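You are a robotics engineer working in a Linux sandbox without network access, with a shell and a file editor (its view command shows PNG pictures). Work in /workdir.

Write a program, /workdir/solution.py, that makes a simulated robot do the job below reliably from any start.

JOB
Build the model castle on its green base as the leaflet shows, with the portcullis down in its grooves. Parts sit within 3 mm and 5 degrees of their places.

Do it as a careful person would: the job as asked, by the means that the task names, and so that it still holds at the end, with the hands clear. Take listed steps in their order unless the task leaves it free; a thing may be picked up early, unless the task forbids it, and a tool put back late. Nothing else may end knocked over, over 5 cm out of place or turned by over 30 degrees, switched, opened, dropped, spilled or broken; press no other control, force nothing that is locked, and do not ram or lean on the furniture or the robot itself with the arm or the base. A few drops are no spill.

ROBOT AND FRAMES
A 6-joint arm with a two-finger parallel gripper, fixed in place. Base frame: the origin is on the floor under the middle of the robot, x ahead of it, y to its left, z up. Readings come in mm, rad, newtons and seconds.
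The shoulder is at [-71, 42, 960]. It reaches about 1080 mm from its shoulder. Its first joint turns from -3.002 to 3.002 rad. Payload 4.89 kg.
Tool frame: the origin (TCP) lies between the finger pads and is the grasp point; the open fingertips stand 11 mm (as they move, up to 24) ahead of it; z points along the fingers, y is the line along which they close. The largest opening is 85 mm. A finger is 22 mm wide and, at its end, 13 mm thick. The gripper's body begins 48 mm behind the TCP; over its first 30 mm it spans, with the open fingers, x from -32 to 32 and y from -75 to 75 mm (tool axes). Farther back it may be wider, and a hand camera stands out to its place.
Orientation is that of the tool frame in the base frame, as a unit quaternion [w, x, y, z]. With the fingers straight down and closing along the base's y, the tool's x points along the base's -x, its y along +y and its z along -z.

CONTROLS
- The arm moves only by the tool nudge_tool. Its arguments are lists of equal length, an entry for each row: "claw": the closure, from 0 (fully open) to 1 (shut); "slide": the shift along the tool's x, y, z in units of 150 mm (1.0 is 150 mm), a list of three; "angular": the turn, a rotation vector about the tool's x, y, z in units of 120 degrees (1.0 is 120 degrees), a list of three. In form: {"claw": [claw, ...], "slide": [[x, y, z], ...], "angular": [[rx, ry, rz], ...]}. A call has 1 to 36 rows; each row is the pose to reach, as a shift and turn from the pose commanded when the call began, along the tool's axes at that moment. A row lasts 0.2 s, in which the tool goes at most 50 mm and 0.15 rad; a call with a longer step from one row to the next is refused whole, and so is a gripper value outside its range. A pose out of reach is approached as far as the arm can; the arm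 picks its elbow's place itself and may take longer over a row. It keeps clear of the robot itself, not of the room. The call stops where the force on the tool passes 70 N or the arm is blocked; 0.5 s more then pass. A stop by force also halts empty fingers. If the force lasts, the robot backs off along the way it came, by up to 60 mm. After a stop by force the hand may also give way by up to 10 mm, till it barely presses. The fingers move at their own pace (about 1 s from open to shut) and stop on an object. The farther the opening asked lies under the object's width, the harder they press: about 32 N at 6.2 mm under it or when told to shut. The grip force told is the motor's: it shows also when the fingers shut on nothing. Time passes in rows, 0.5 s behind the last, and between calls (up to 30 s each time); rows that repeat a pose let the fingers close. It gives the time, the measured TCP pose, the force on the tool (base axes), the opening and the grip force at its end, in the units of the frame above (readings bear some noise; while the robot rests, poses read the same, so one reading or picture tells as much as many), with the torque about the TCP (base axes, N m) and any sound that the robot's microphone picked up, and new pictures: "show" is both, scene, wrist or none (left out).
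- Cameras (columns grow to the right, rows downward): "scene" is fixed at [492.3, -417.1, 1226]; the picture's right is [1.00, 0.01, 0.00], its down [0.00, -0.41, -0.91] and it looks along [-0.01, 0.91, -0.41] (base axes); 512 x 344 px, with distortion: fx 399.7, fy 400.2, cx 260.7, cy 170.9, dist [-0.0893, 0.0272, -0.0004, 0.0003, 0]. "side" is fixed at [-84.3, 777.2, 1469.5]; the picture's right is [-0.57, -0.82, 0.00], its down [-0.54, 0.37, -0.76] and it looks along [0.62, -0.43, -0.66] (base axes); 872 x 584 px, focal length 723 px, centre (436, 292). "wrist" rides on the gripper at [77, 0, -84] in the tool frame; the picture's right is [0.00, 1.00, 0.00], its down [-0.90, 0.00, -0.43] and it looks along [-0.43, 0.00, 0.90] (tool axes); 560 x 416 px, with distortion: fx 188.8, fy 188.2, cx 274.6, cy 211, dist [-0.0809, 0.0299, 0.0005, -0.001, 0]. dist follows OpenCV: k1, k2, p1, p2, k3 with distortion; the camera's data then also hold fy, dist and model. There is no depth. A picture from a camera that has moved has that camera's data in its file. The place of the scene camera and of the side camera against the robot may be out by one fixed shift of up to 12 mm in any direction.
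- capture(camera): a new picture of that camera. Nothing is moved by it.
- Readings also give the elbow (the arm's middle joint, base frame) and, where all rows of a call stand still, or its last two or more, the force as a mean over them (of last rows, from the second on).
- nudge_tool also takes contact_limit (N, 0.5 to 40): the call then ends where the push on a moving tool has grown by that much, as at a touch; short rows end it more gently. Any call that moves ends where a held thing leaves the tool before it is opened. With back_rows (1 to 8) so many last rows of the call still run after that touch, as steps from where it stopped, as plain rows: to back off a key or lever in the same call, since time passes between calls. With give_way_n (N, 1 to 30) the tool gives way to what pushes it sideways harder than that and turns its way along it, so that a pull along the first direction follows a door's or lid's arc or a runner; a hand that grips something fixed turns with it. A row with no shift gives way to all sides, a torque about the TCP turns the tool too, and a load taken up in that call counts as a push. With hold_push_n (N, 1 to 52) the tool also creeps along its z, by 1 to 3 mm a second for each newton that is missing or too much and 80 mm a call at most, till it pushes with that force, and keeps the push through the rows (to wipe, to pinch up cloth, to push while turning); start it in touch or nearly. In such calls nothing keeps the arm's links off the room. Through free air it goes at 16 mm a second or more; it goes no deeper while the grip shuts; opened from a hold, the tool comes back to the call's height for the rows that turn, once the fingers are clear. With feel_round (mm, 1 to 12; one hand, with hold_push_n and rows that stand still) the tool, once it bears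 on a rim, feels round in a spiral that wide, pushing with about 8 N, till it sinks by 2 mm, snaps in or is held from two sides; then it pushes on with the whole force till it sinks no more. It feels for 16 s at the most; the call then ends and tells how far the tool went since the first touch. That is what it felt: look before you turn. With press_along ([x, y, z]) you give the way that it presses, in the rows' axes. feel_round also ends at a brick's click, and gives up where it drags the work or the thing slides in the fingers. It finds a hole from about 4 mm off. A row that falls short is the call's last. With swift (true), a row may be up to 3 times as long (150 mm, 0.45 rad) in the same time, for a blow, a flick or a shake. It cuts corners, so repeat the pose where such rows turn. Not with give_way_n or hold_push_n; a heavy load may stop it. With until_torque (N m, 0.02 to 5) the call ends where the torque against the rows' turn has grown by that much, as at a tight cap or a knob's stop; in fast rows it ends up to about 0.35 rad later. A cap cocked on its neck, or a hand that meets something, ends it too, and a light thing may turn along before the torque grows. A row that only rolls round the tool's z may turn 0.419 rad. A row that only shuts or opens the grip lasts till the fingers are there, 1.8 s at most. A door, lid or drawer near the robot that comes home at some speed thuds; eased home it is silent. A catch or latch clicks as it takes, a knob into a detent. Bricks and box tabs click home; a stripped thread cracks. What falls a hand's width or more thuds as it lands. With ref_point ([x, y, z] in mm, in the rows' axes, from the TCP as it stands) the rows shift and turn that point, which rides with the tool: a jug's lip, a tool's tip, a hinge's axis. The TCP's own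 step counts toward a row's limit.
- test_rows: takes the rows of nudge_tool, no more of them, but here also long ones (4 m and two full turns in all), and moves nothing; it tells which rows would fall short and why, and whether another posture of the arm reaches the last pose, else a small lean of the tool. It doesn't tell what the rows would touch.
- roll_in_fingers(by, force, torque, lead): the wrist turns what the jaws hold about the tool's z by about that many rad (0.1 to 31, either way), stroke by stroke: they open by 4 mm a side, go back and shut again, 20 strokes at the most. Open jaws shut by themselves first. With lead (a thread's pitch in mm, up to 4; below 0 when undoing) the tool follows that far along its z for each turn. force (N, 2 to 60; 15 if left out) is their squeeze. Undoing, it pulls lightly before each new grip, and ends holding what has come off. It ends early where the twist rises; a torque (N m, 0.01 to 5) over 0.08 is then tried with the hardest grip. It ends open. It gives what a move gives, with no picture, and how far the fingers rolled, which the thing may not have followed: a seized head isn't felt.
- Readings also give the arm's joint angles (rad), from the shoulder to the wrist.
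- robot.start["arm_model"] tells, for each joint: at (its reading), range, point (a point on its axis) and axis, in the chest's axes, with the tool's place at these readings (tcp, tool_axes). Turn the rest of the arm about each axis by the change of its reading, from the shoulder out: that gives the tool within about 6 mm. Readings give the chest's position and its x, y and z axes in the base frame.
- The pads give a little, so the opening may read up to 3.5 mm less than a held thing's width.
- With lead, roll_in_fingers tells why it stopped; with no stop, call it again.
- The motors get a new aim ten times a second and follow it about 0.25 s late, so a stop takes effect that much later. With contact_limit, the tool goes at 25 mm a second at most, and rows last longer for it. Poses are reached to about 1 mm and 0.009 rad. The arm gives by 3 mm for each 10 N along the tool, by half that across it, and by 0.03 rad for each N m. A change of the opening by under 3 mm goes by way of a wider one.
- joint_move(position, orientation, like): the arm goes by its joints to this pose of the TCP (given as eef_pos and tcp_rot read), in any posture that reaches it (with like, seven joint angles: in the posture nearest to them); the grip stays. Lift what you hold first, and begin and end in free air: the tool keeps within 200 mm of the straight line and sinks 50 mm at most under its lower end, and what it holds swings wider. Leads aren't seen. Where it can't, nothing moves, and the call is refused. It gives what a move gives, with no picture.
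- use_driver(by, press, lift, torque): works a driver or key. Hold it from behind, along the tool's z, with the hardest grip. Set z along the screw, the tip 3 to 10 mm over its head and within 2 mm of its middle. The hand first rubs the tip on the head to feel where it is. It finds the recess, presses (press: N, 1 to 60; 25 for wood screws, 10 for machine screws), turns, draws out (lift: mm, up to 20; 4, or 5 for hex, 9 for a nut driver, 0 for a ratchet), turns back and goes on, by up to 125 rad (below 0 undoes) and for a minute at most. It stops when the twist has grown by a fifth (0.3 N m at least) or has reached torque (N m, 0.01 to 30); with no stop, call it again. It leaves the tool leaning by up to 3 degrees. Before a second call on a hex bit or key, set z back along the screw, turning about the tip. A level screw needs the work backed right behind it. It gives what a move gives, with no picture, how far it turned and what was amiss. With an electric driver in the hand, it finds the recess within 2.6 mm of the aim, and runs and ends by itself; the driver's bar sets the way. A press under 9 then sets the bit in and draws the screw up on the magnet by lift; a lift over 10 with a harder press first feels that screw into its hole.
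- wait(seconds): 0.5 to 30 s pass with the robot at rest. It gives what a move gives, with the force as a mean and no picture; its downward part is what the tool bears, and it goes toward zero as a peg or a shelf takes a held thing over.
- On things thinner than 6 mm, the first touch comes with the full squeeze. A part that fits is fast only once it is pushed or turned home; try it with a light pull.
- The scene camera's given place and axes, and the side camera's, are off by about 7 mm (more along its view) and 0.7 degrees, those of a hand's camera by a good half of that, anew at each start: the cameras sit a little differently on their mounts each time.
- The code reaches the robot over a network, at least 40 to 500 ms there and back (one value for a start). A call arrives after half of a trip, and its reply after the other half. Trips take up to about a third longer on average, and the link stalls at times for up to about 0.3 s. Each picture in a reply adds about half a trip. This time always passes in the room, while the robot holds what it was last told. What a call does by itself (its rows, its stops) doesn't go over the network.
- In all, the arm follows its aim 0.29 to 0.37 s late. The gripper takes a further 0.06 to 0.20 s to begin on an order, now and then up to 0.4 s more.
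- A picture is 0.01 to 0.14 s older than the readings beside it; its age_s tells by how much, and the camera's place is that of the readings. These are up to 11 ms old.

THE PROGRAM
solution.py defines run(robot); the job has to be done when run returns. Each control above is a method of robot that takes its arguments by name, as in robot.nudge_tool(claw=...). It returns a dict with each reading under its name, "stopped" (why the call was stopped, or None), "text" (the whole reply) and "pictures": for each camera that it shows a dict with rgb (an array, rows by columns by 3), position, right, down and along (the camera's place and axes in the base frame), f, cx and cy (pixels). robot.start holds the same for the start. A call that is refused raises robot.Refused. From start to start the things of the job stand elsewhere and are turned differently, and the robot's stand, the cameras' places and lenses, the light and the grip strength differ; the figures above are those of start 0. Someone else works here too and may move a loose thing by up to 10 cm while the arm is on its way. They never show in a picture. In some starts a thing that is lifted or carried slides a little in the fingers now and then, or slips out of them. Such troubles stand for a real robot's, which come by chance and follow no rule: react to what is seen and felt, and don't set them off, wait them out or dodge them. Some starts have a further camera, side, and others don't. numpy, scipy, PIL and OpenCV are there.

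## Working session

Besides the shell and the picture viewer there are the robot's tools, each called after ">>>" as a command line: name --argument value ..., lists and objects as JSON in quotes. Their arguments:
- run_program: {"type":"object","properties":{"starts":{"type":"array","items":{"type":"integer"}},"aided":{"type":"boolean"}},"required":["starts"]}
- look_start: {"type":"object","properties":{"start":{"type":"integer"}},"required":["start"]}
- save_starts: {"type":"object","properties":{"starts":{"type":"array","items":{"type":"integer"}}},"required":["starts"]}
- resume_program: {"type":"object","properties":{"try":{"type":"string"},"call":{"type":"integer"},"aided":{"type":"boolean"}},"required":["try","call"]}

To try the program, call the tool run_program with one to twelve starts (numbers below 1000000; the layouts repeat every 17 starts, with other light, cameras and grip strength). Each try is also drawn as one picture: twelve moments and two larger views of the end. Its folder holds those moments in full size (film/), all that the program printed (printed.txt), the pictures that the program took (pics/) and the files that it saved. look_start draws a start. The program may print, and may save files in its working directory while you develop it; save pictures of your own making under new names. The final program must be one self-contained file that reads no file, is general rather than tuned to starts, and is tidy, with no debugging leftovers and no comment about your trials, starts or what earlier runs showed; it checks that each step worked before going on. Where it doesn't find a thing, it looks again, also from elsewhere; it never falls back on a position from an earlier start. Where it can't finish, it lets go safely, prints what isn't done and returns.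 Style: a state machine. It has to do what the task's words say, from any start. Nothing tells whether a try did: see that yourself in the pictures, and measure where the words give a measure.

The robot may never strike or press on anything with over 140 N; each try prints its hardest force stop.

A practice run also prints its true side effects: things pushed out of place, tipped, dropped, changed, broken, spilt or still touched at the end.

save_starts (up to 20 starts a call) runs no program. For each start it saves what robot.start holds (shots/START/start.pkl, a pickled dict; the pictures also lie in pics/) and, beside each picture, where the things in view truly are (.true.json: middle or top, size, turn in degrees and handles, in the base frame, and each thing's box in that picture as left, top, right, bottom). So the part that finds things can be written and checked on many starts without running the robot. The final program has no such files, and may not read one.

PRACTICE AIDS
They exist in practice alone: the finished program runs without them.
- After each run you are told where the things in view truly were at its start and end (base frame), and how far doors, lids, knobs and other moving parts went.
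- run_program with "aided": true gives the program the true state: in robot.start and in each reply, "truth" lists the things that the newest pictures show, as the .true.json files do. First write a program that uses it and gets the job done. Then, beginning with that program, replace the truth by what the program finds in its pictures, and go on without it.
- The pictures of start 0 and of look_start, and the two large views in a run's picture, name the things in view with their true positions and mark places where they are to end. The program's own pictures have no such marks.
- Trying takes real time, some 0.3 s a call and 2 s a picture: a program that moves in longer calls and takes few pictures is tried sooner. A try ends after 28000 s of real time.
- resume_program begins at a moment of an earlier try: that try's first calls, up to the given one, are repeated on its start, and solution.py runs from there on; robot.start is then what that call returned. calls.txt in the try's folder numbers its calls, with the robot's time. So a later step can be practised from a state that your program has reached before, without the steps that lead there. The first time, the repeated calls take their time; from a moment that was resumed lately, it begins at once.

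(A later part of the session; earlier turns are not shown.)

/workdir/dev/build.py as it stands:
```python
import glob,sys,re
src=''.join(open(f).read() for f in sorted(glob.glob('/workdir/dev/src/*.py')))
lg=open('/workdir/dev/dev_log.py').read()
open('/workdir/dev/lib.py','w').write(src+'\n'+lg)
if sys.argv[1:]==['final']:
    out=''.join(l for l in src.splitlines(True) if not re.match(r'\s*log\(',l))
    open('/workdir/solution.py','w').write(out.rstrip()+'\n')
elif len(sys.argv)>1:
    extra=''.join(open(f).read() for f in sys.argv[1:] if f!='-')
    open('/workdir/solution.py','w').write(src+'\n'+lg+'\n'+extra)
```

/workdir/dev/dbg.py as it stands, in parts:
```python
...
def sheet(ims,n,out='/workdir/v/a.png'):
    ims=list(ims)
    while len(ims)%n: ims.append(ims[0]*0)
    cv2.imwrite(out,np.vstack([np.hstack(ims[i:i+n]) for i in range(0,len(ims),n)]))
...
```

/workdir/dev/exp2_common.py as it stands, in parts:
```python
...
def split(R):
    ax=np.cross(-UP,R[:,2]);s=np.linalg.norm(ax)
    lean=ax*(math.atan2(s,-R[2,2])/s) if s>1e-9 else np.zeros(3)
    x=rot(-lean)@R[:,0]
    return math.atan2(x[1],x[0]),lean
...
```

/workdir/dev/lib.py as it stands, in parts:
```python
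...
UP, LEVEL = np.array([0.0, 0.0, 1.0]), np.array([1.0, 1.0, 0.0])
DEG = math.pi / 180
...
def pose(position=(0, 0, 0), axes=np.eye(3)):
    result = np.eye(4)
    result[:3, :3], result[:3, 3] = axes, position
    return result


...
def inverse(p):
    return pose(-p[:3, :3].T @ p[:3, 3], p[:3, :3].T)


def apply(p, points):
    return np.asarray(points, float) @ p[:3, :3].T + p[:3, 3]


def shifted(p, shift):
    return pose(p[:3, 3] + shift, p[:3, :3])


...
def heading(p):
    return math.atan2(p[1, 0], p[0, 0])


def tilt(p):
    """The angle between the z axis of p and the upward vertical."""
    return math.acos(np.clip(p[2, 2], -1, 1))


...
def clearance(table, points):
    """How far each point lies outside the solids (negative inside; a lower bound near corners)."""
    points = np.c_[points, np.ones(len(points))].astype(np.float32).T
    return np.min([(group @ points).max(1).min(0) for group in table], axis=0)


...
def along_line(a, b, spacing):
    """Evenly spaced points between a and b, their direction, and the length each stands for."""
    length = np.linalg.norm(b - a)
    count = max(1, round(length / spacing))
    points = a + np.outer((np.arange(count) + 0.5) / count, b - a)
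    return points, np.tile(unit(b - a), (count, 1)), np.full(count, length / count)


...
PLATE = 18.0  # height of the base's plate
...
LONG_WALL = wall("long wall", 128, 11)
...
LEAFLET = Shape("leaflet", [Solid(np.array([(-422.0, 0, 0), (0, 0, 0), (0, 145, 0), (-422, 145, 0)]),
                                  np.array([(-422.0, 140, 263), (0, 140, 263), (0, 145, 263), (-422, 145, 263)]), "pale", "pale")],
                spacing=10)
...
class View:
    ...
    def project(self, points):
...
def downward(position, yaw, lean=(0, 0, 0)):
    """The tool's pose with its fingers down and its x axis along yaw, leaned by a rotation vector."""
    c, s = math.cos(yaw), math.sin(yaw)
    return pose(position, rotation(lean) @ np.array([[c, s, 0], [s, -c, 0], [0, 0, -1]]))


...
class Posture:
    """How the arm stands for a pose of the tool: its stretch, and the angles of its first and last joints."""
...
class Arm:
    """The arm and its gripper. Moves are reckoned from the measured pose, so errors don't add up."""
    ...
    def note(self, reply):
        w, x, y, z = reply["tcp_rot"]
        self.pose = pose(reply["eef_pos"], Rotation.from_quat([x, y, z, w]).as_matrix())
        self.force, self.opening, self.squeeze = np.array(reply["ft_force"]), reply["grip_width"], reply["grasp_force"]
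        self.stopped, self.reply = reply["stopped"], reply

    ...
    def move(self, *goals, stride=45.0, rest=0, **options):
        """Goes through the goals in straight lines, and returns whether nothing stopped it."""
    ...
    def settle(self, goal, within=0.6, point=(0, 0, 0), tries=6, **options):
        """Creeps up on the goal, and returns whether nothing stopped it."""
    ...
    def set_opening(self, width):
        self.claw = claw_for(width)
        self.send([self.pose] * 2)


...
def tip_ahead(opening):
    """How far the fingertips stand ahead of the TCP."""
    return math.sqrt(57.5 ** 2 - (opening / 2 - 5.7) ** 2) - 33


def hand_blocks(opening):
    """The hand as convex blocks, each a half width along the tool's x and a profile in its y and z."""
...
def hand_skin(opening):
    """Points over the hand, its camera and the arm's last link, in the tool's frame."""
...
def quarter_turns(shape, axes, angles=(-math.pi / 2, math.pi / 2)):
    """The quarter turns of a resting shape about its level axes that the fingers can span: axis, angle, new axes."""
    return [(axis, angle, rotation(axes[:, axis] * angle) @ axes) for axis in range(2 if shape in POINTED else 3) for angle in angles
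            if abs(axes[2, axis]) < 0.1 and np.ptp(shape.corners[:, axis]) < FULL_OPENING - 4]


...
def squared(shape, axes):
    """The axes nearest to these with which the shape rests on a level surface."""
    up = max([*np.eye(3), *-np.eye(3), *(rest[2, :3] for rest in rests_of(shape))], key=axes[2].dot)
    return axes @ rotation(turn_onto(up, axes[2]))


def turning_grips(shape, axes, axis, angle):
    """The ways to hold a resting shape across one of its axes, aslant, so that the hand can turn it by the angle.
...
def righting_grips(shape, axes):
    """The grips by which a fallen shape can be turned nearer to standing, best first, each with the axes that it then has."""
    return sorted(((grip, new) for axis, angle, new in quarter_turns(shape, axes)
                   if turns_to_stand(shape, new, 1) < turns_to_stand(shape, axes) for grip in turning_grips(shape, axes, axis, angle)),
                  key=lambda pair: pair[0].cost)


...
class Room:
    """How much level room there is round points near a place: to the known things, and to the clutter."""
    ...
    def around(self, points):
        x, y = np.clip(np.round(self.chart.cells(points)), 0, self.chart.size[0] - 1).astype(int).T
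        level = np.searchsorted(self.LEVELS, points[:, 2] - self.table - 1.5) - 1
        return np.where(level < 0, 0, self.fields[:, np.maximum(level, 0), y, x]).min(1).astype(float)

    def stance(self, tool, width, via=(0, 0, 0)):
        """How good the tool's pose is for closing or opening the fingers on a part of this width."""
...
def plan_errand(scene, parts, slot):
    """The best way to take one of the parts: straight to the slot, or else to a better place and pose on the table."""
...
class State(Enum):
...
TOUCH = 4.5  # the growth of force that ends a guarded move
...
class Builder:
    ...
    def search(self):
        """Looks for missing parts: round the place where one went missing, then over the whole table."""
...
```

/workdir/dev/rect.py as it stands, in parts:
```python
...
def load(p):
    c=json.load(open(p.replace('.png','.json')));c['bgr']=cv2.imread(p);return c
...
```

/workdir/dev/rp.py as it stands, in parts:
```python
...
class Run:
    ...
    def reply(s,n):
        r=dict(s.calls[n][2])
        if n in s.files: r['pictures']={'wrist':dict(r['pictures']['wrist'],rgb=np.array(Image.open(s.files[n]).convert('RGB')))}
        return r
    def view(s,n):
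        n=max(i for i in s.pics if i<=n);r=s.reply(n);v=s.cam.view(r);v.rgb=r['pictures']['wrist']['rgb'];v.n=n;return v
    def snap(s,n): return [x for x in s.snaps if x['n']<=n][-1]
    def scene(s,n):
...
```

```bash
cd /workdir/dev; cat t60.py; cat t42.py; cat > t61.py <<'E'
from rp import *
R=Run('019_start206')
S=R.scene(307); sn=R.snap(307)
part=[p for p in S.loose if p.shape is LONG_WALL][0]
room=Room(S,part.middle,without=part)
print('old',room.around(apply(sn['pick'],hand_skin(51))))
axes=squared(part.shape,part.pose[:3,:3])
for g,new in righting_grips(part.shape,axes):
    st=room.stance(part.pose@g.tool,g.width); print('R',g.width,g.tool[:3,3].round(),round(g.cost,1),round(180-tilt(part.pose@g.tool)/DEG),round(st.cost,1),st.opening,room.around(apply(part.pose@g.tool,hand_skin(st.opening or round(g.width+5)))))
for axis,_,_ in quarter_turns(part.shape,axes,[0]):
  for g in turning_grips(part.shape,axes,axis,0):
    st=room.stance(part.pose@g.tool,g.width)
    if st.cost<99: print('L',g.width,g.tool[:3,3].round(),round(g.cost,1),round(180-tilt(part.pose@g.tool)/DEG),round(st.cost,1),st.opening,room.around(apply(part.pose@g.tool,hand_skin(st.opening or round(g.width+5)))))
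for i in range(5):
    e=plan_errand(S,[part],S.slot); print(e.cost,e.pick.opening,e.pick.tool[:3,3].round(),round(180-tilt(e.pick.tool)/DEG)); S.blocked.append(e.pick.tool)
E
python3 t61.py
```

```text
from t57 import *
from t42 import why
for name,n,sh in CASES+(('019_start206',319,LONG_WALL),):
    R,S,V,mid=case(name,n,sh); scan=Scan(S.chart_around(mid,220,2),V)
    res=scan.propped(sh,S.things,np.maximum(*S.heights(scan.chart))); S.loose+=res
    t0=time.time(); e=plan_errand(S,res,[s for s in S.slots if s.shape is sh and not s.part][0]); p=res[0]
    print(name,round(e.cost,1),e.width,e.pick.opening,round(180-tilt(e.pick.tool)/DEG),(inverse(p.pose)@e.pick.tool)[:3,3].round(),e.rest is not None and e.rest[2,:3].round(1),round(time.time()-t0,1))
    room=Room(S,p.middle,without=p); axes=squared(sh,p.pose[:3,:3])
    G=righting_grips(sh,axes); L=[(grip, axes) for axis, _, _ in quarter_turns(sh, axes, [0]) for grip in turning_grips(sh, axes, axis, 0)]
    print('   ',[Counter(why(room,p.pose@g.tool,g.width).split()[0] for g,_ in X) for X in (G,L)])
from rp import *
def why(room,tool,width):
    P=Posture(tool)
    if not P.is_possible: return 'roll' if P.stretch<MAX_STRETCH else 'far'
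    if not reachable(shifted(tool,UP*70)): return 'far70'
    if -tool[2,2]<=math.cos(MAX_LEAN): return 'lean'
    s=room.skyline(P.underside())
    if s.max()>0: return 'link%d %d'%(s.argmax()//21,s.max())
    pts=apply(tool,hand_skin(min(85,round(width+5))))
    if pts[:,2].min()<room.table+1.5: return 'table'
    return 'ok' if room.stance(tool,width).cost<math.inf else 'things'
if __name__=='__main__':
  R=Run('015_start31'); n=R.snaps[-1]['n']; S=R.scene(n)
  part=[t for t in S.loose if t.shape is TALL_DRUM][0]; room=Room(S,part.middle,without=part)
  for g in grips(TALL_DRUM):
    print(round(180-tilt(g.tool)/DEG),Counter(why(room,part.pose@t@g.tool,40) for t in symmetries(TALL_DRUM)))
old [ 3.       18.890625]
R 42.0 [-38.  17.  21.] 6.8 52 inf 0 [ 0.      41.96875]
R 42.0 [38. 17. 21.] 6.8 52 inf 0 [  0.    145.375]
R 42.0 [24. 19. 21.] 7.1 38 inf 0 [ 0. 99.]
R 42.0 [-24.  19.  21.] 7.1 38 inf 0 [  0.   115.75]
R 42.0 [-61.  19.  21.] 12.2 38 8.4 51 [ 3.       18.890625]
R 42.0 [61. 19. 21.] 12.2 38 inf 0 [  0.    154.375]
L 42.0 [-38.  20.  21.] 9.9 20 9.8 47 [  3.     103.8125]
L 42.0 [-42.  18.  21.] 7.1 0 15.6 47 [ 1.5    96.5625]
L 42.0 [-42.  24.  21.] 7.2 0 11.5 47 [ 2.09960938 98.0625    ]
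L 42.0 [-37.  20.  21.] 12.9 20 11.2 51 [  2.09960938 104.0625    ]
L 42.0 [-44.  24.  21.] 7.4 0 15.3 47 [ 1.5  97.75]
60.92185242138994 51 [658. 352. 765.] 38
64.92185242138994 51 [658. 352. 765.] 38
68.92185242138994 51 [658. 352. 765.] 38
72.92185242138994 51 [658. 352. 765.] 38
76.92185242138994 51 [658. 352. 765.] 38
```

```bash
cd /workdir/dev; cat dbg.py; cat > t61.py <<'E'
from rp import *
R=Run('019_start206')
out=[]
for n in (308,315,296,288):
    v=R.view(n); op=R.calls[v.n][2]['grip_width']; z=3
    im=cv2.resize((np.clip((v.rgb[...,::-1]/255.)**.5,0,1)*255).astype(np.uint8),None,fx=z,fy=z,interpolation=cv2.INTER_CUBIC)
    for half,prof in hand_blocks(op)[:8]:
        p=v.project(apply(v.tool,[(half,y,zz) for y,zz in prof]))
        cv2.polylines(im,[np.int32((p+.5)*z)],True,(0,255,255),1)
    out.append(cv2.putText(im[560:,840:].copy(),str(op),(5,30),0,1,(0,0,255),2))
sheet(out,2)
E
python3 t61.py
```

```text
from lib import *
import pickle,glob,json,time
class FakeRobot:
    def __init__(s,start): s.start=start
def mkcam(start): return Camera(Arm(FakeRobot(start)))
def overlay(view,things,others=(),half=50,z=4,at=None,gamma=.75):
    u,v=view.project(things[0].middle if at is None else at)
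    M=np.array([[z,0,-(u-half)*z],[0,z,-(v-half)*z]])
    rgb=view.rgb if hasattr(view,'rgb') else tones2rgb(view.tones)
    im=cv2.warpAffine(rgb[...,::-1].copy(),M,(int(2*half*z),int(2*half*z)),flags=cv2.INTER_CUBIC)
    im=(255*(im/255.)**gamma).astype(np.uint8)
    for t in things:
        p=edge_profiles(t,view,[o for o in list(others)+list(things) if o is not t])[0]
        for q in view.project(p)@M[:,:2].T+M[:,2]: cv2.circle(im,tuple(np.round(q*4).astype(int).tolist()),4,(255,0,255),-1,cv2.LINE_AA,2)
    return im
def tones2rgb(t):
    g=t[...,0]-t[...,1]/7.5+t[...,2]/6
    return np.clip(np.exp(np.dstack([g+t[...,1]/2.5,g,g-t[...,2]/2]))-12,0,255).astype(np.uint8)
def sheet(ims,n,out='/workdir/v/a.png'):
    ims=list(ims)
    while len(ims)%n: ims.append(ims[0]*0)
    cv2.imwrite(out,np.vstack([np.hstack(ims[i:i+n]) for i in range(0,len(ims),n)]))
def load(s,run='009'):
    import os
    L=pickle.load(open(f'/workdir/runs/{run}_start{s}/log.pkl','rb'));cam=mkcam(L[0][1]);f=f'/workdir/dev/c_{run}_{s}.pkl'
    def mk(r): v=cam.view(r);v.rgb=r['pictures']['wrist']['rgb'];return v
    if not os.path.exists(f):
        V=[mk(r) for t,r in L if t=='cal'];tr=L[0][1]['truth'][0]
        b=Thing(BASE,upright(*tr['centre'][:2],740,tr['yaw']*DEG));calibrate(cam,V,b);fit(b,V);pickle.dump((cam.mount,b.pose),open(f,'wb'))
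    cam.mount,p=pickle.load(open(f,'rb'))
    cam.learn_colours([mk(r) for t,r in L if t=='cal'],Thing(BASE,p))
    return L,cam,Thing(BASE,p),[mk(r) for t,r in L if t=='sur'],[mk(r) for t,r in L if t in('cal','high')]
```

View /workdir/v/a.png

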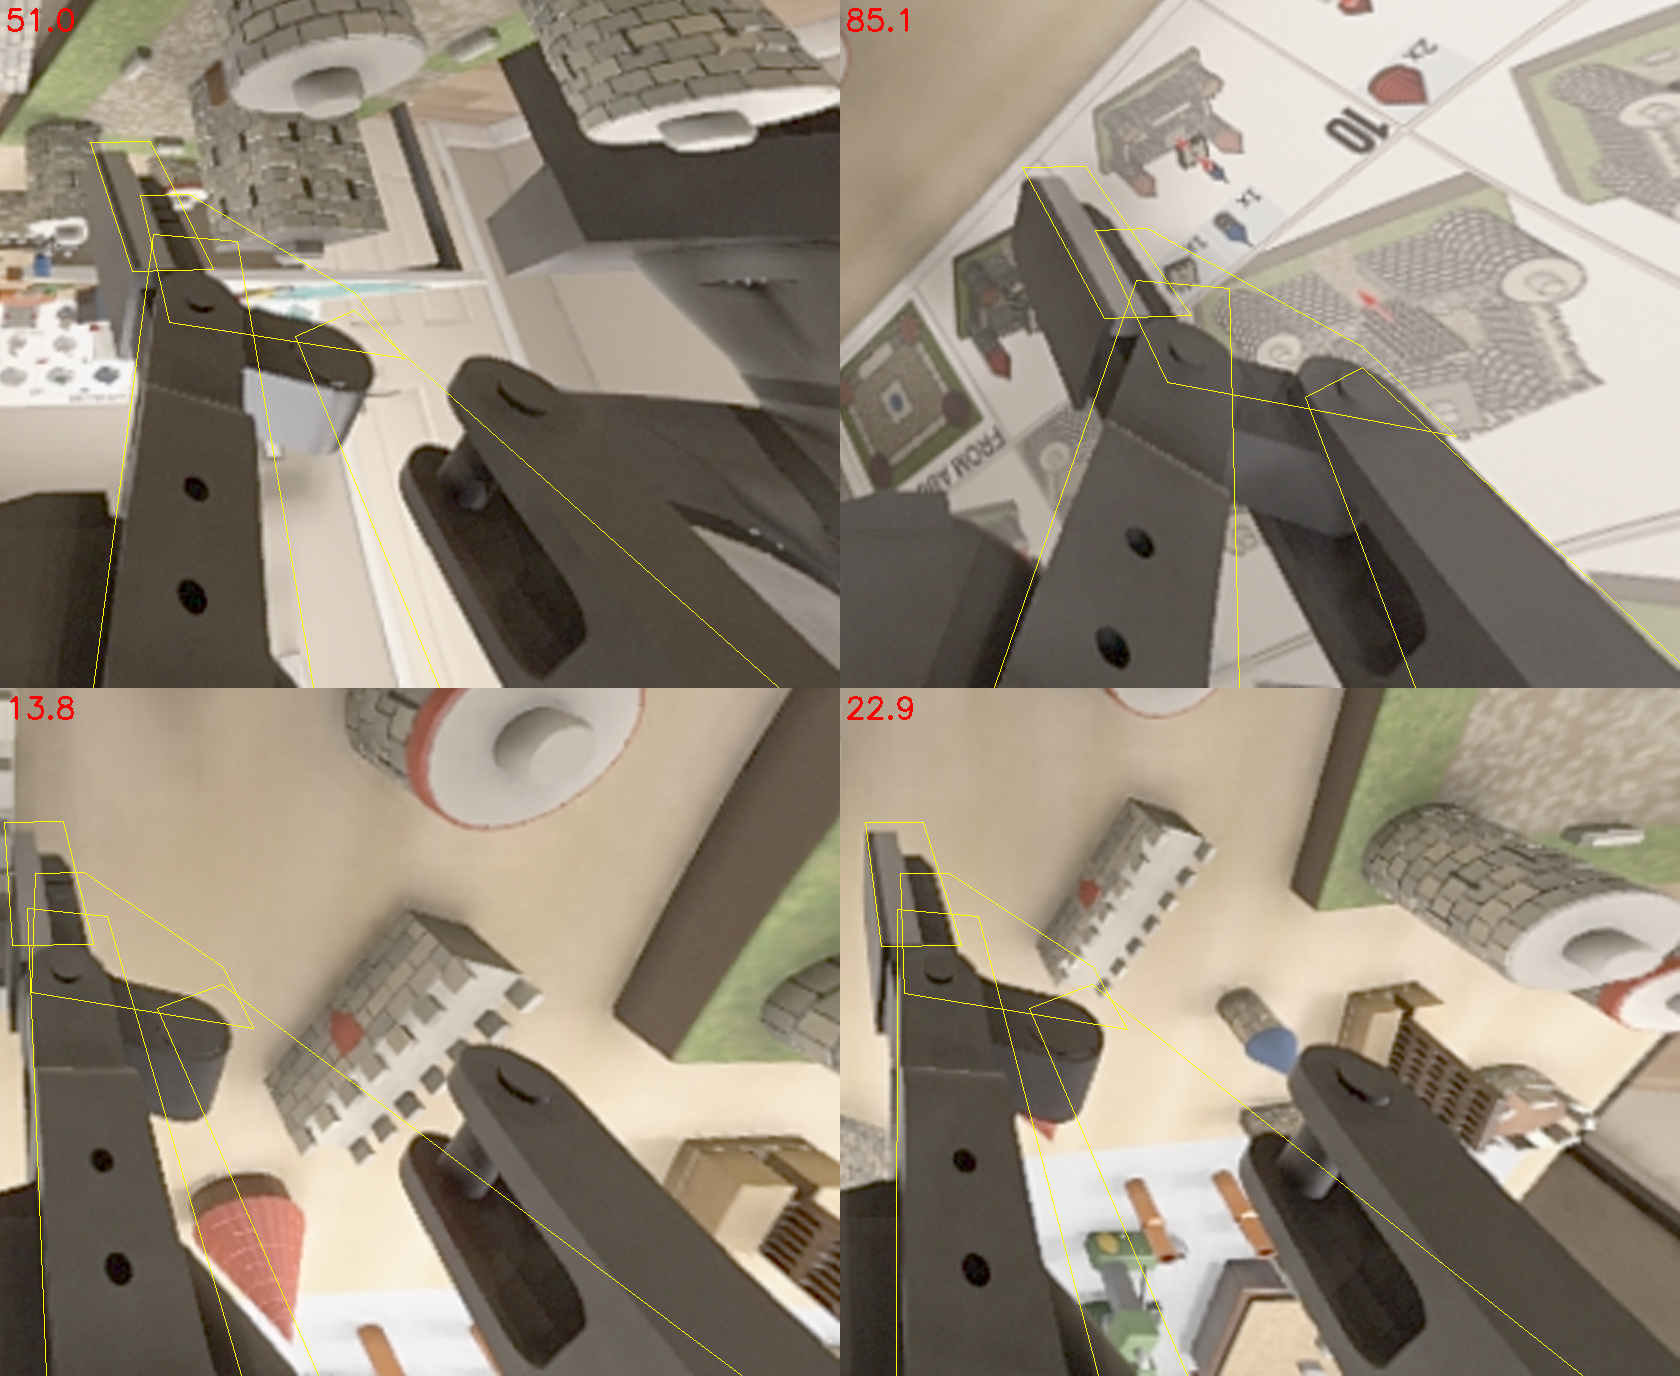

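```bash
cd /workdir/dev; cat > t62.py <<'E'
from rp import *
class R2(Run):
    def __init__(s,d):
        s.dir=d; s.calls,s.snaps=pickle.load(open(d+'/calls.pkl','rb'))
half,prof=hand_blocks(85)[6]
rimp=np.vstack([prof]+[along_line(a,b,2)[0][:,:2] for a,b in zip(np.c_[prof,prof[:,0]*0],np.roll(np.c_[prof,prof[:,0]*0],1,0))])
horn=np.array([(x,s*y,z) for x in np.linspace(-half,half,9) for y,z in rimp for s in (1,-1)])
print(prof)
for d in sorted(glob.glob('/workdir/runs/01[5689]*')):
    try: R=R2(d)
    except Exception as e: print(d,e); continue
    out=[]
    for n,c in enumerate(R.calls):
        r=c[2]
        if n<40 or 'tcp_rot' not in r or r['eef_pos'][2]>880: continue
        try: S=R.scene(n)
        except Exception: continue
        w,x,y,z=r['tcp_rot']; tool=pose(r['eef_pos'],Rotation.from_quat([x,y,z,w]).as_matrix())
        T=[L for L in S.things if np.linalg.norm(L.middle-tool[:3,3])<170 and L.shape is not LEAFLET]
        if not T: continue
        cl=[(clearance(L.shape.table,apply(inverse(L.pose)@tool,horn)),L.shape.name) for L in T]; cl,nm=min(cl,key=lambda c:c[0].min())
        if cl.min()<1.5: out.append(f"{n} {R.snap(n)['state']} {nm} {cl.min():.1f} {horn[cl.argmin()].round()} op {r['grip_width']:.0f} {'STOP' if r['stopped'] else ''} F{np.linalg.norm(r['ft_force']):.0f}")
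    print(d.split('/')[-1],len(out)); 
    for o in sorted(out,key=lambda o:float(re.search(r' (-?\d+\.\d) \[',o).group(1)))[:4] if (re:=__import__('re')) else (): print('    ',o)
E
time python3 t62.py
```

```text
[[ 62.5        -39.81844276]
 [ 73.5        -35.81844276]
 [ 69.09243574 -83.12166964]
 [ 69.09243574 -94.12166964]
 [ 30.         -90.        ]]
015_start11 0
015_start12 0
015_start13 0
015_start18 0
015_start25 0
015_start31 0
015_start7 0
015_start8 0
016_start34 0
016_start36 0
016_start37 0
016_start38 0
016_start39 0
016_start40 0
016_start43 0
016_start44 0
016_start45 0
016_start48 0
016_start49 0
016_start50 0
018_start100 0
018_start101 0
018_start102 0
018_start103 0
018_start104 0
018_start105 0
018_start106 0
018_start107 0
018_start108 0
018_start109 0
018_start110 0
018_start111 0
019_start200 0
019_start201 0
019_start202 0
019_start203 0
019_start204 0
019_start205 0
019_start206 0
019_start207 0
real	1m13.149s
user	1m11.839s
sys	0m1.195s
```

```bash
cd /workdir/dev; sed -i 's/cl.min()<1.5/cl.min()<7/; s/\[:4\] if/[:2] if/' t62.py; python3 t62.py | grep -B1 '^   ' | grep -v '^--' | head -90
```

```text
015_start11 11
     325 GRASP tall drum 3.1 [ 11. -74. -36.] op 46  F0
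     326 GRASP tall drum 3.2 [ 11. -74. -36.] op 46  F1
015_start12 5
     210 RELEASE keep 5.1 [  6. -74. -36.] op 14 STOP F2
     211 RELEASE keep 5.8 [  6. -74. -36.] op 36  F0
015_start13 9
     205 RELEASE keep 5.8 [ -8. -74. -36.] op 36  F1
     204 RELEASE keep 5.9 [ -8. -74. -36.] op 14 STOP F1
015_start18 13
     562 CARRY cone roof 3.4 [ -6. -72. -57.] op 48  F1
     557 GRASP short drum 3.5 [ -8. -73. -39.] op 70  F1
015_start25 15
     225 RELEASE keep 4.6 [-11. -74. -36.] op 14  F4
     226 RELEASE keep 4.7 [  6. -74. -36.] op 36  F1
015_start7 15
     518 GRASP cone roof 4.6 [ 11. -72. -55.] op 71  F1
     526 CARRY cone roof 4.7 [ 11. -72. -57.] op 48  F0
015_start8 11
     220 RELEASE keep 4.6 [  6. -74. -36.] op 14 STOP F1
     221 RELEASE keep 4.6 [-11. -74. -36.] op 36  F1
016_start34 5
     231 RELEASE keep 5.6 [  6. -74. -36.] op 14 STOP F4
     232 RELEASE keep 5.8 [  6. -74. -36.] op 36  F1
016_start36 8
     195 RELEASE keep 4.9 [ 11. -62. -40.] op 14 STOP F1
     196 RELEASE keep 5.1 [ 11. -62. -40.] op 36  F1
016_start37 9
     243 RELEASE keep 4.3 [ 11.  74. -36.] op 14 STOP F1
     244 RELEASE keep 4.3 [ 11.  74. -36.] op 36  F1
016_start38 4
     247 RELEASE keep 5.9 [-11. -74. -36.] op 14 STOP F1
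     248 RELEASE keep 5.9 [-11. -74. -36.] op 36  F1
016_start39 5
     202 RELEASE keep 4.9 [  6. -74. -36.] op 36  F1
     201 RELEASE keep 5.0 [  6. -74. -36.] op 14 STOP F1
016_start40 9
     167 RELEASE keep 4.6 [-11. -73. -41.] op 36  F2
     190 RELEASE keep 4.7 [-11. -74. -36.] op 36  F1
016_start43 4
     221 RELEASE keep 5.6 [ 11. -74. -36.] op 14 STOP F1
     222 RELEASE keep 6.4 [ 11. -74. -36.] op 36  F0
016_start44 5
     221 RELEASE keep 5.6 [-11. -74. -36.] op 14 STOP F1
     222 RELEASE keep 5.6 [-11. -74. -36.] op 36  F1
016_start45 12
     313 GRASP tall drum 3.0 [ 11. -74. -36.] op 46  F1
     314 GRASP tall drum 3.0 [ 11. -74. -36.] op 46  F1
016_start48 6
     216 RELEASE keep 4.8 [  6. -74. -36.] op 37  F1
     215 RELEASE keep 5.5 [  6. -74. -36.] op 14 STOP F1
016_start49 10
     245 RELEASE keep 4.7 [  6. -74. -36.] op 14 STOP F1
     246 RELEASE keep 4.7 [  6. -74. -36.] op 36  F0
016_start50 20
     500 CARRY cone roof 3.2 [-11. -71. -58.] op 48  F1
     493 GRASP cone roof 4.3 [-11. -72. -53.] op 70  F1
018_start100 15
     178 RELEASE keep 5.2 [ 11. -62. -40.] op 14 STOP F2
     203 RELEASE keep 5.2 [-11. -74. -36.] op 14 STOP F0
018_start101 12
     185 RELEASE keep 6.1 [ 11. -73. -41.] op 29  F1
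     209 RELEASE keep 6.1 [-11. -74. -36.] op 14 STOP F1
018_start102 4
     210 RELEASE keep 5.2 [  6. -74. -36.] op 14 STOP F1
     211 RELEASE keep 5.3 [  6. -74. -36.] op 36  F1
018_start103 17
     495 GRASP cone roof 3.0 [-11. -72. -55.] op 70  F1
     496 GRASP cone roof 3.6 [ -6. -71. -60.] op 70  F1
018_start104 4
     261 RELEASE keep 5.3 [  6.  74. -36.] op 14 STOP F1
     262 RELEASE keep 5.3 [  6.  74. -36.] op 36  F1
018_start105 5
     269 RELEASE keep 5.7 [-11. -73. -41.] op 36  F1
     267 SEAT keep 5.9 [-11. -67. -38.] op 14 STOP F0
018_start106 4
     206 RELEASE keep 5.5 [  6. -74. -36.] op 14 STOP F1
     207 RELEASE keep 5.5 [  6. -74. -36.] op 36  F1
018_start107 5
     201 RELEASE keep 5.8 [-11. -74. -36.] op 14 STOP F1
     202 RELEASE keep 5.8 [-11. -74. -36.] op 36  F1
018_start108 27
     248 RELEASE keep 4.0 [ 11.  74. -36.] op 14 STOP F1
     219 RELEASE keep 4.3 [-11. -74. -36.] op 14 STOP F2
018_start109 13
     540 CARRY cone roof 4.6 [ 11. -72. -57.] op 48  F1
     239 RELEASE keep 5.2 [-11. -74. -36.] op 14 STOP F1
018_start110 7
     262 RELEASE keep 4.9 [ 11.  74. -36.] op 36  F0
     232 RELEASE keep 5.7 [-11. -74. -36.] op 36  F0
```

```bash
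cd /workdir/dev; sed -i "s/01\[5689\]\*/019*/; s/\[:2\] if/[:6] if/; s/cl.min()<7/cl.min()<12/" t62.py; python3 t62.py | grep -A6 206; cat > t61.py <<'E'
from rp import *
R=Run('019_start206')
for n in (309,310,321,332,343):
    r=R.calls[n][2]; w,x,y,z=r['tcp_rot']; tool=pose(r['eef_pos'],Rotation.from_quat([x,y,z,w]).as_matrix())
    S=R.scene(n); print(n,R.calls[n][1])
    for dz in (0,3,6,9,12):
      tl=shifted(tool,-UP*dz)
      cl=[(clearance(L.shape.table,apply(inverse(L.pose)@tl,hand_skin(51))),L.shape.name) for L in S.things]; cl,nm=min(cl,key=lambda c:c[0].min())
      print('   ',dz,nm,round(cl.min(),1),hand_skin(51)[cl.argmin()].round())
E
python3 t61.py
```

```text
019_start206 10
     194 SET_DOWN tall drum 8.5 [-11. -74. -36.] op 40 STOP F2
     195 SET_DOWN tall drum 8.5 [-11. -74. -36.] op 62  F1
     332 GRASP tall drum 9.2 [  8.  74. -36.] op 51 STOP F1
     343 GRASP tall drum 10.0 [  8.  74. -36.] op 51 STOP F1
     321 GRASP tall drum 10.1 [  8.  74. -36.] op 51 STOP F1
     271 RELEASE keep 10.2 [ 11.  74. -36.] op 40 STOP F1
309 {'claw': [0.4], 'slide': [[0.03257661538413515, 0.007970187654449698, 0.04336627385305292]], 'angular': [[-0.0004787699765422197, 0.0020466715208551103, 0.0037302414228455164]], 'show': 'none'}
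    0 tall drum 20.4 [11. 38. 18.]
    3 tall drum 20.2 [14. 41. -3.]
    6 tall drum 20.1 [ 7. 40. -1.]
    9 tall drum 18.0 [14. 45. -8.]
    12 tall drum 18.0 [14. 45. -8.]
310 {'claw': [0.4, 0.4], 'slide': [[0.100388286950383, 0.0030556624834768326, 0.12828117853973253], [0.2007765739007658, 0.006111324966954422, 0.25656235707946506]], 'angular': [[0.0, 0.0, -0.0], [0.0, 0.0, -0.0]], 'show': 'none', 'contact_limit': 4.5}
    0 tall drum 6.6 [  0.  55. -23.]
    3 tall drum 6.0 [  0.  56. -25.]
    6 tall drum 4.5 [ -7.  55. -23.]
    9 tall drum 3.4 [ -7.  56. -25.]
    12 tall drum 2.5 [-11.  56. -26.]
321 {'claw': [0.4, 0.4], 'slide': [[0.10008854083645398, 0.0020561528836477313, 0.12773868815198589], [0.20017708167290776, 0.004112305767293189, 0.25547737630397177]], 'angular': [[-0.0, 0.0, -0.0], [-0.0, 0.0, -0.0]], 'show': 'none', 'contact_limit': 4.5}
    0 tall drum 6.6 [  0.  56. -25.]
    3 tall drum 5.9 [ -7.  55. -23.]
    6 tall drum 4.8 [ -7.  56. -25.]
    9 tall drum 3.8 [ -7.  56. -25.]
    12 tall drum 2.9 [-11.  56. -26.]
332 {'claw': [0.4, 0.4], 'slide': [[0.0998213990526519, 0.00045991953581051346, 0.13023057670699928], [0.19964279810530305, 0.0009198390716210269, 0.26046115341399856]], 'angular': [[-0.0, -0.0, 0.0], [-0.0, -0.0, 0.0]], 'show': 'none', 'contact_limit': 4.5}
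    0 tall drum 7.2 [  0.  56. -25.]
    3 tall drum 5.9 [ -7.  55. -23.]
    6 tall drum 4.8 [ -7.  56. -25.]
    9 tall drum 4.2 [-11.  56. -26.]
    12 tall drum 3.3 [-14.  56. -25.]
343 {'claw': [0.4, 0.4], 'slide': [[0.1034126359370661, 0.003129037350635523, 0.12896612859032758], [0.20682527187413086, 0.006258074701271046, 0.2579322571806559]], 'angular': [[0.0, 0.0, -0.0], [0.0, 0.0, -0.0]], 'show': 'none', 'contact_limit': 4.5}
    0 tall drum 6.5 [  0.  56. -25.]
    3 tall drum 5.7 [ -7.  55. -23.]
    6 tall drum 4.6 [ -7.  55. -23.]
    9 tall drum 3.5 [ -7.  56. -25.]
    12 tall drum 2.6 [-11.  56. -26.]
```

```bash
cd /workdir/dev; cat > e50.py <<'E'
def run(robot):
    arm=Arm(robot); arm.claw=0.4
    p=arm.pose.copy()
    for z in (815,803,798,796,794.5,793,791.5,790,788.5,787,785,783,781,779,777):
        arm.move(shifted(p,UP*(z-p[2,3])),rest=3)
        F=arm.force; T=np.array(arm.reply['wrist_torque']); R=arm.pose[:3,:3]
        print(arm.pose[:3,3].round(1),'F',F,(F@R).round(1),'T',(T@R).round(2),'r',(1000*np.cross(F,T)/(F@F)@R).round(),flush=True)
        if np.linalg.norm(F)>14: break
    r=robot.wait(seconds=2); F=np.array(r['ft_force']);T=np.array(r['wrist_torque']); print(F,(F@R).round(1),(T@R).round(2),(1000*np.cross(F,T)/(F@F)@R).round())
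    for c in ('wrist','scene','side'):
        try: robot.capture(camera=c)
        except Exception as e: print(e)
E
python3 build.py e50.py; grep -n "^309\|^310\| 309\b" /workdir/runs/019_start206/calls.txt | cut -c1-200 | head
```

```text
124:124 309.1 s nudge_tool
309:309 759.5 s nudge_tool
310:310 762.1 s nudge_tool
```

>>> resume_program --try "019_start206" --call 309

```text
start 206: the program ran to its end; ended at 765 s after 8 calls; force stops 0; side effects: cs tower3 is still touched; picture: runs/020_start206/film.png
truly, at the start (base frame, mm): castle base middle [514.0, 302.0, 752.0], turned -44.0 degrees; tall tower drum middle [452.0, 638.0, 768.0], turned 44.0 degrees; tall tower drum middle [591.0, 582.0, 768.0], turned -123.0 degrees; tall tower drum middle [799.0, 382.0, 768.0], turned -91.0 degrees; tall tower drum middle [847.0, 288.0, 768.0], turned 31.0 degrees; short tower drum middle [357.0, 380.0, 757.0], turned -142.0 degrees; red cone roof middle [505.0, 593.0, 761.0], turned 141.0 degrees; round battlement middle [278.0, 453.0, 749.0], turned -167.0 degrees; short castle wall middle [339.0, 522.0, 761.0], turned -129.0 degrees; gate pier middle [543.0, 694.0, 767.0], turned -170.0 degrees; short tower drum middle [639.0, 421.0, 757.0], turned 70.0 degrees; red cone roof middle [792.0, 225.0, 761.0], turned -121.0 degrees; round battlement middle [629.0, 168.0, 749.0], turned 84.0 degrees; short castle wall middle [654.0, 93.0, 761.0], turned 56.0 degrees; gate pier middle [961.0, 400.0, 767.0], turned 50.0 degrees; long castle wall middle [731.0, 476.0, 761.0], turned 129.0 degrees
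truly, at the end (base frame, mm): castle base middle [514.0, 302.0, 752.0], turned -44.0 degrees; tall tower drum middle [494.0, 405.0, 786.0], turned 14.0 degrees; tall tower drum middle [616.0, 287.0, 786.0], turned -138.0 degrees; tall tower drum middle [410.0, 318.0, 786.0], turned -48.0 degrees; tall tower drum middle [662.0, 317.0, 761.0], turned -124.0 degrees; short tower drum middle [357.0, 380.0, 757.0], turned -142.0 degrees; red cone roof middle [505.0, 593.0, 761.0], turned 141.0 degrees; round battlement middle [278.0, 453.0, 749.0], turned -167.0 degrees; short castle wall middle [339.0, 522.0, 761.0], turned -129.0 degrees; gate pier middle [543.0, 694.0, 767.0], turned -170.0 degrees; short tower drum middle [639.0, 421.0, 757.0], turned 70.0 degrees; red cone roof middle [792.0, 225.0, 761.0], turned -121.0 degrees; round battlement middle [629.0, 168.0, 749.0], turned 84.0 degrees; short castle wall middle [654.0, 93.0, 761.0], turned 56.0 degrees; gate pier middle [961.0, 400.0, 767.0], turned 50.0 degrees; long castle wall middle [571.0, 353.0, 769.0], turned -15.0 degrees
[654.9 354.3 815. ] F [ 0.4 -0.4  0.8] [-0.1  0.1 -1. ] T [ 0.02 -0.01 -0.02] r [-10. -26.  -3.]
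[657.2 355.3 802.9] F [-0.8  0.   0.7] [-1.   0.4 -0.1] T [0.05 0.   0.  ] r [  1.  -4. -18.]
[657.6 354.9 801.1] F [-1.7  2.3  8.8] [-7.5 -1.  -5.3] T [-0.19 -0.09  0.2 ] r [-8. 29.  6.]
[655.7 354.2 800.4] F [-3.   2.6 18.1] [-14.3  -0.4 -11.8] T [-0.43 -0.15  0.41] r [-6. 32.  6.]
[-2.3  2.2 18.7] [-14.   -0.5 -12.8] [-0.43 -0.19  0.42] [-7. 31.  7.]
```

```bash
cd /workdir/dev; cat > e50.py <<'E'
_B=Builder
class Builder(_B):
    def plan(self):
        sc,arm=self.scene,self.arm
        if not sc.slots[0].part: return _B.plan(self)
        keep=sc.slots[0].part; top=keep.pose[2,3]+70; B=sc.base.pose
        for op,ds in ((20,(78,73,68,60,52,46,42,38,34)),(51,(78,73,68,64,60,56,52,48)),(85,(80,76,72,68,64))):
            arm.move(shifted(arm.pose,UP*max(0,top+60-arm.pose[2,3])))
            arm.set_opening(op)
            for d in ds:
                c=[downward(apply(B,(21+d,4-20,0))*LEVEL+UP*(top+45),heading(B)+a*DEG) for a in (90,-90)]
                t=min(c,key=lambda t:abs(Posture(t).roll))
                arm.move(t); arm.settle(t,0.5)
                low=shifted(t,UP*(sc.table+PLATE+9+tip_ahead(op)-t[2,3]))
                arm.move(shifted(low,UP*50)); arm.settle(shifted(low,UP*50),0.5,contact_limit=TOUCH)
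                free=arm.move(low,contact_limit=TOUCH)
                p=apply(inverse(keep.pose),arm.pose[:3,3]); q=apply(inverse(B),arm.pose[:3,3])
                sk=hand_skin(op); m=sk[abs(sk[:,1])>q[0]-21][:,2].max() if (abs(sk[:,1])>q[0]-21).any() else None
                print(op,round(arm.opening,1),'d',round(q[0]-21,1),'free' if free else 'STOP','tool z of keep top',round(arm.pose[2,3]-top,1),'model',m,arm.force,flush=True)
                arm.move(t)
        return State.DONE
E
python3 build.py e50.py
```

```text
(no output)
```

>>> run_program --starts '[3]'

```text
start 3: the program ran to its end; ended at 404 s after 277 calls; force stops 0; side effects: none; picture: runs/021_start3/film.png
truly, at the start (base frame, mm): castle base middle [440.0, 452.0, 752.0], turned -48.0 degrees; tall tower drum middle [359.0, 828.0, 768.0], turned -52.0 degrees; tall tower drum middle [434.0, 693.0, 768.0], turned 119.0 degrees; tall tower drum middle [668.0, 514.0, 768.0], turned -63.0 degrees; tall tower drum middle [742.0, 485.0, 768.0], turned -47.0 degrees; short tower drum middle [371.0, 629.0, 757.0], turned 160.0 degrees; red cone roof middle [448.0, 804.0, 761.0], turned 131.0 degrees; round battlement middle [198.0, 595.0, 749.0], turned -16.0 degrees; short castle wall middle [263.0, 685.0, 761.0], turned -141.0 degrees; gate pier middle [282.0, 532.0, 767.0], turned 111.0 degrees; short tower drum middle [774.0, 430.0, 757.0], turned -51.0 degrees; red cone roof middle [574.0, 548.0, 761.0], turned 50.0 degrees; round battlement middle [636.0, 365.0, 749.0], turned -114.0 degrees; short castle wall middle [600.0, 260.0, 761.0], turned -94.0 degrees; gate pier middle [559.0, 334.0, 767.0], turned 135.0 degrees; long castle wall middle [511.0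, 640.0, 761.0], turned -166.0 degrees
truly, at the end (base frame, mm): castle base middle [440.0, 452.0, 752.0], turned -48.0 degrees; tall tower drum middle [359.0, 828.0, 768.0], turned -52.0 degrees; tall tower drum middle [434.0, 693.0, 768.0], turned 119.0 degrees; tall tower drum middle [668.0, 514.0, 768.0], turned -63.0 degrees; tall tower drum middle [742.0, 485.0, 768.0], turned -47.0 degrees; short tower drum middle [371.0, 629.0, 757.0], turned 160.0 degrees; red cone roof middle [448.0, 804.0, 761.0], turned 131.0 degrees; round battlement middle [198.0, 595.0, 749.0], turned -16.0 degrees; short castle wall middle [263.0, 685.0, 761.0], turned -141.0 degrees; gate pier middle [282.0, 532.0, 767.0], turned 111.0 degrees; short tower drum middle [774.0, 430.0, 757.0], turned -51.0 degrees; red cone roof middle [574.0, 548.0, 761.0], turned 50.0 degrees; round battlement middle [636.0, 365.0, 749.0], turned -114.0 degrees; short castle wall middle [600.0, 260.0, 761.0], turned -94.0 degrees; gate pier middle [559.0, 334.0, 767.0], turned 135.0 degrees; long castle wall middle [511.0, 640.0, 761.0], turned -166.0 degrees
20 19.5 d 79.1 free tool z of keep top -35.4 model None [0.2 0.7 0. ]
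20 19.5 d 73.2 free tool z of keep top -36.6 model None [0.1 0.1 0. ]
20 19.5 d 68.1 free tool z of keep top -37.5 model None [0.2 0.2 0.4]
20 19.5 d 59.7 free tool z of keep top -37.3 model -56.378298647174795 [-0.1 -0.4  0.4]
20 19.5 d 51.1 free tool z of keep top -35.9 model -40.81647220902498 [ 0.4 -0.6  0.2]
20 19.5 d 47.2 free tool z of keep top -38.8 model -35.629196729641706 [ 0.7 -1.2  0.7]
20 19.5 d 42.5 STOP tool z of keep top -7.2 model -25.254645770875165 [ 0.8 -0.7  1.9]
20 19.5 d 37.5 STOP tool z of keep top -7.1 model -19.26100803118353 [-0.4  0.2  1. ]
20 19.5 d 33.6 STOP tool z of keep top -7.1 model -14.461008031183528 [ 0.4 -1.   0.5]
51 50.8 d 76.3 free tool z of keep top -39.9 model None [ 0.7 -0.4  0. ]
51 50.8 d 72.0 free tool z of keep top -38.9 model None [-0.3 -0.5 -0.1]
51 50.8 d 67.5 free tool z of keep top -41.8 model -69.42676560616093 [ 0.7 -0.8  0.1]
51 50.8 d 64.0 free tool z of keep top -39.4 model -57.850715209417466 [-0.2 -0.2  0.1]
51 50.8 d 61.0 STOP tool z of keep top -17.7 model -46.274664812674 [ 0.3 -0.9  0.8]
51 50.8 d 55.6 STOP tool z of keep top -17.0 model -25.01657661837293 [ 0.1 -0.7  0.4]
51 50.8 d 52.8 STOP tool z of keep top -17.4 model -22.61657661837293 [ 0.  -0.7  0.4]
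51 50.8 d 48.9 STOP tool z of keep top -17.0 model -17.81657661837293 [ 1.1 -0.1  0.7]
85 85.2 d 79.0 free tool z of keep top -48.8 model None [ 1.  -1.2  0.7]
85 85.2 d 75.8 STOP tool z of keep top -36.3 model None [-0.7  0.3 -0.1]
85 85.2 d 72.4 STOP tool z of keep top -36.0 model -34.81844276171334 [0.4 0.1 0.9]
85 85.2 d 68.9 STOP tool z of keep top -34.2 model -32.418442761713344 [-0.3 -1.2  1.1]
85 85.2 d 64.1 STOP tool z of keep top -32.1 model -22.818442761713342 [0.  0.6 0.1]
```

```bash
cd /workdir/dev; cat > e50.py <<'E'
_B=Builder
class Builder(_B):
    def plan(self):
        sc,arm=self.scene,self.arm
        if not sc.slots[0].part: return _B.plan(self)
        keep=sc.slots[0].part; top=keep.pose[2,3]+70; B=sc.base.pose
        T=[(op,[(e,20) for e in (10,13,16,20,26,32,34,36,38)]) for op in (4,20,35,51,70,85)]+[(op,[(e,x) for e in (25,33) for x in (28,31,34,37,40,43)]) for op in (20,51)]
        for op,ds in T:
            arm.move(shifted(arm.pose,UP*max(0,top+60-arm.pose[2,3])))
            arm.set_opening(op); out=[]
            for e,x in ds:
                d=op/2+e
                c=[downward(apply(keep.pose*0+B,(21+d,4-x,0))*LEVEL+UP*(top+45),heading(B)+a*DEG) for a in (90,-90)]
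                t=min(c,key=lambda t:abs(Posture(t).roll))
                arm.move(t); arm.settle(t,0.4)
                low=shifted(t,UP*(sc.table+PLATE+9+tip_ahead(op)-t[2,3]))
                mid=shifted(t,UP*(top+(30 if e<17 else 12)-t[2,3]))
                arm.move(mid,contact_limit=TOUCH); arm.settle(mid,0.4,contact_limit=TOUCH)
                free=arm.move(low,contact_limit=TOUCH)
                q=apply(inverse(B),arm.pose[:3,3]-(keep.pose[:3,3]-apply(B,(0,4,PLATE))))
                out.append(f"(e{q[0]-21-arm.opening/2:.1f} x{4-q[1]-21:.1f}: {'free' if free else 'z'}{arm.pose[2,3]-top-tip_ahead(op):.1f})")
                arm.move(t)
            print(op,round(arm.opening,1),round(tip_ahead(op),1),*out,flush=True)
        return State.DONE
E
python3 build.py e50.py; grep -n "PLAN" /workdir/runs/021_start3/out.txt
```

```text
7:[33] 73s PLAN None
29:[56] 149s PLAN keep
```

>>> run_program --starts '[3]'

```text
start 3: the program ran to its end; ended at 1272 s after 1007 calls; force stops 0; side effects: none; picture: runs/022_start3/film.png
truly, at the start (base frame, mm): castle base middle [440.0, 452.0, 752.0], turned -48.0 degrees; tall tower drum middle [359.0, 828.0, 768.0], turned -52.0 degrees; tall tower drum middle [434.0, 693.0, 768.0], turned 119.0 degrees; tall tower drum middle [668.0, 514.0, 768.0], turned -63.0 degrees; tall tower drum middle [742.0, 485.0, 768.0], turned -47.0 degrees; short tower drum middle [371.0, 629.0, 757.0], turned 160.0 degrees; red cone roof middle [448.0, 804.0, 761.0], turned 131.0 degrees; round battlement middle [198.0, 595.0, 749.0], turned -16.0 degrees; short castle wall middle [263.0, 685.0, 761.0], turned -141.0 degrees; gate pier middle [282.0, 532.0, 767.0], turned 111.0 degrees; short tower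 drum middle [774.0, 430.0, 757.0], turned -51.0 degrees; red cone roof middle [574.0, 548.0, 761.0], turned 50.0 degrees; round battlement middle [636.0, 365.0, 749.0], turned -114.0 degrees; short castle wall middle [600.0, 260.0, 761.0], turned -94.0 degrees; gate pier middle [559.0, 334.0, 767.0], turned 135.0 degrees; long castle wall middle [511.0, 640.0, 761.0], turned -166.0 degrees
truly, at the end (base frame, mm): castle base middle [440.0, 452.0, 752.0], turned -48.0 degrees; tall tower drum middle [359.0, 828.0, 768.0], turned -52.0 degrees; tall tower drum middle [434.0, 693.0, 768.0], turned 119.0 degrees; tall tower drum middle [668.0, 514.0, 768.0], turned -63.0 degrees; tall tower drum middle [742.0, 485.0, 768.0], turned -47.0 degrees; short tower drum middle [371.0, 629.0, 757.0], turned 160.0 degrees; red cone roof middle [448.0, 804.0, 761.0], turned 131.0 degrees; round battlement middle [198.0, 595.0, 749.0], turned -16.0 degrees; short castle wall middle [263.0, 685.0, 761.0], turned -141.0 degrees; gate pier middle [282.0, 532.0, 767.0], turned 111.0 degrees; short tower drum middle [774.0, 430.0, 757.0], turned -51.0 degrees; red cone roof middle [574.0, 548.0, 761.0], turned 50.0 degrees; round battlement middle [636.0, 365.0, 749.0], turned -114.0 degrees; short castle wall middle [600.0, 260.0, 761.0], turned -94.0 degrees; gate pier middle [559.0, 334.0, 767.0], turned 135.0 degrees; long castle wall middle [511.0, 640.0, 761.0], turned -166.0 degrees
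4 3.6 24.4 (e10.6 x-0.1: z-1.3) (e14.5 x-1.0: z-17.2) (e18.0 x-0.5: z-27.8) (e20.3 x-0.3: z-27.8) (e26.5 x-0.8: z-28.0) (e32.9 x-0.7: z-28.2) (e34.4 x-1.3: z-29.2) (e36.7 x0.1: free-60.6) (e38.9 x-0.8: free-60.4)
20 19.6 24.3 (e10.9 x-1.6: z-1.8) (e14.5 x-1.1: z-30.8) (e18.3 x-2.1: z-31.2) (e21.4 x-0.7: z-31.4) (e27.1 x-1.7: z-31.3) (e33.5 x-1.7: z-31.6) (e34.2 x-0.7: z-31.5) (e36.3 x-2.0: z-32.9) (e38.6 x-0.4: free-61.5)
35 34.5 23.3 (e11.0 x-1.3: z-1.8) (e15.3 x-0.3: z-34.5) (e16.2 x-1.4: z-34.3) (e21.3 x-0.3: z-34.1) (e26.3 x-2.2: z-34.4) (e32.8 x-0.4: z-34.2) (e34.7 x-0.7: z-34.8) (e35.4 x-0.6: z-35.1) (e37.1 x0.4: z-36.3)
51 51.1 21.0 (e9.6 x-1.8: z-1.1) (e13.9 x-1.0: z-16.8) (e15.3 x-1.0: z-37.8) (e19.6 x-1.3: z-38.1) (e26.6 x-2.0: z-38.1) (e32.3 x-1.3: z-38.1) (e35.3 x-1.5: z-38.5) (e36.6 x-1.8: z-39.4) (e37.8 x-0.3: z-40.4)
70 70.8 16.5 (e10.6 x-2.0: z-1.5) (e12.4 x-2.2: z-4.7) (e15.2 x-0.5: z-41.3) (e20.5 x-0.9: z-42.9) (e26.2 x-1.0: z-43.2) (e31.5 x-0.4: z-43.2) (e33.2 x-1.7: z-43.5) (e35.9 x-0.1: z-44.6) (e38.6 x-1.4: free-61.2)
85 85.1 11.2 (e11.2 x-1.0: z-2.5) (e14.0 x-0.8: z-16.8) (e16.7 x-2.3: z-41.7) (e20.4 x-3.0: z-42.5) (e25.2 x-2.2: z-44.4) (e31.5 x-1.7: z-46.8) (e34.2 x-1.3: z-47.6) (e36.6 x-2.2: free-60.9) (e37.1 x-1.4: free-60.2)
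20 19.8 24.3 (e24.6 x6.8: free-61.2) (e22.9 x9.9: free-58.4) (e26.7 x13.7: free-60.5) (e24.4 x15.7: free-62.7) (e23.2 x21.3: free-60.6) (e25.7 x20.2: free-61.6) (e32.8 x6.6: free-61.8) (e33.7 x8.7: free-60.0) (e34.0 x12.3: free-63.8) (e33.6 x16.6: free-60.8) (e32.2 x20.0: free-60.3) (e33.8 x21.6: free-61.3)
51 50.8 21.0 (e24.5 x5.6: free-61.7) (e25.5 x7.6: free-61.9) (e25.7 x13.0: free-61.2) (e25.2 x15.6: free-61.8) (e24.8 x18.7: free-60.5) (e25.2 x23.6: free-62.6) (e33.0 x8.7: free-62.0) (e32.3 x9.6: free-60.6) (e32.5 x13.6: free-61.1) (e34.7 x16.6: free-61.3) (e33.8 x19.3: free-61.2) (e33.2 x22.0: free-62.4)
```

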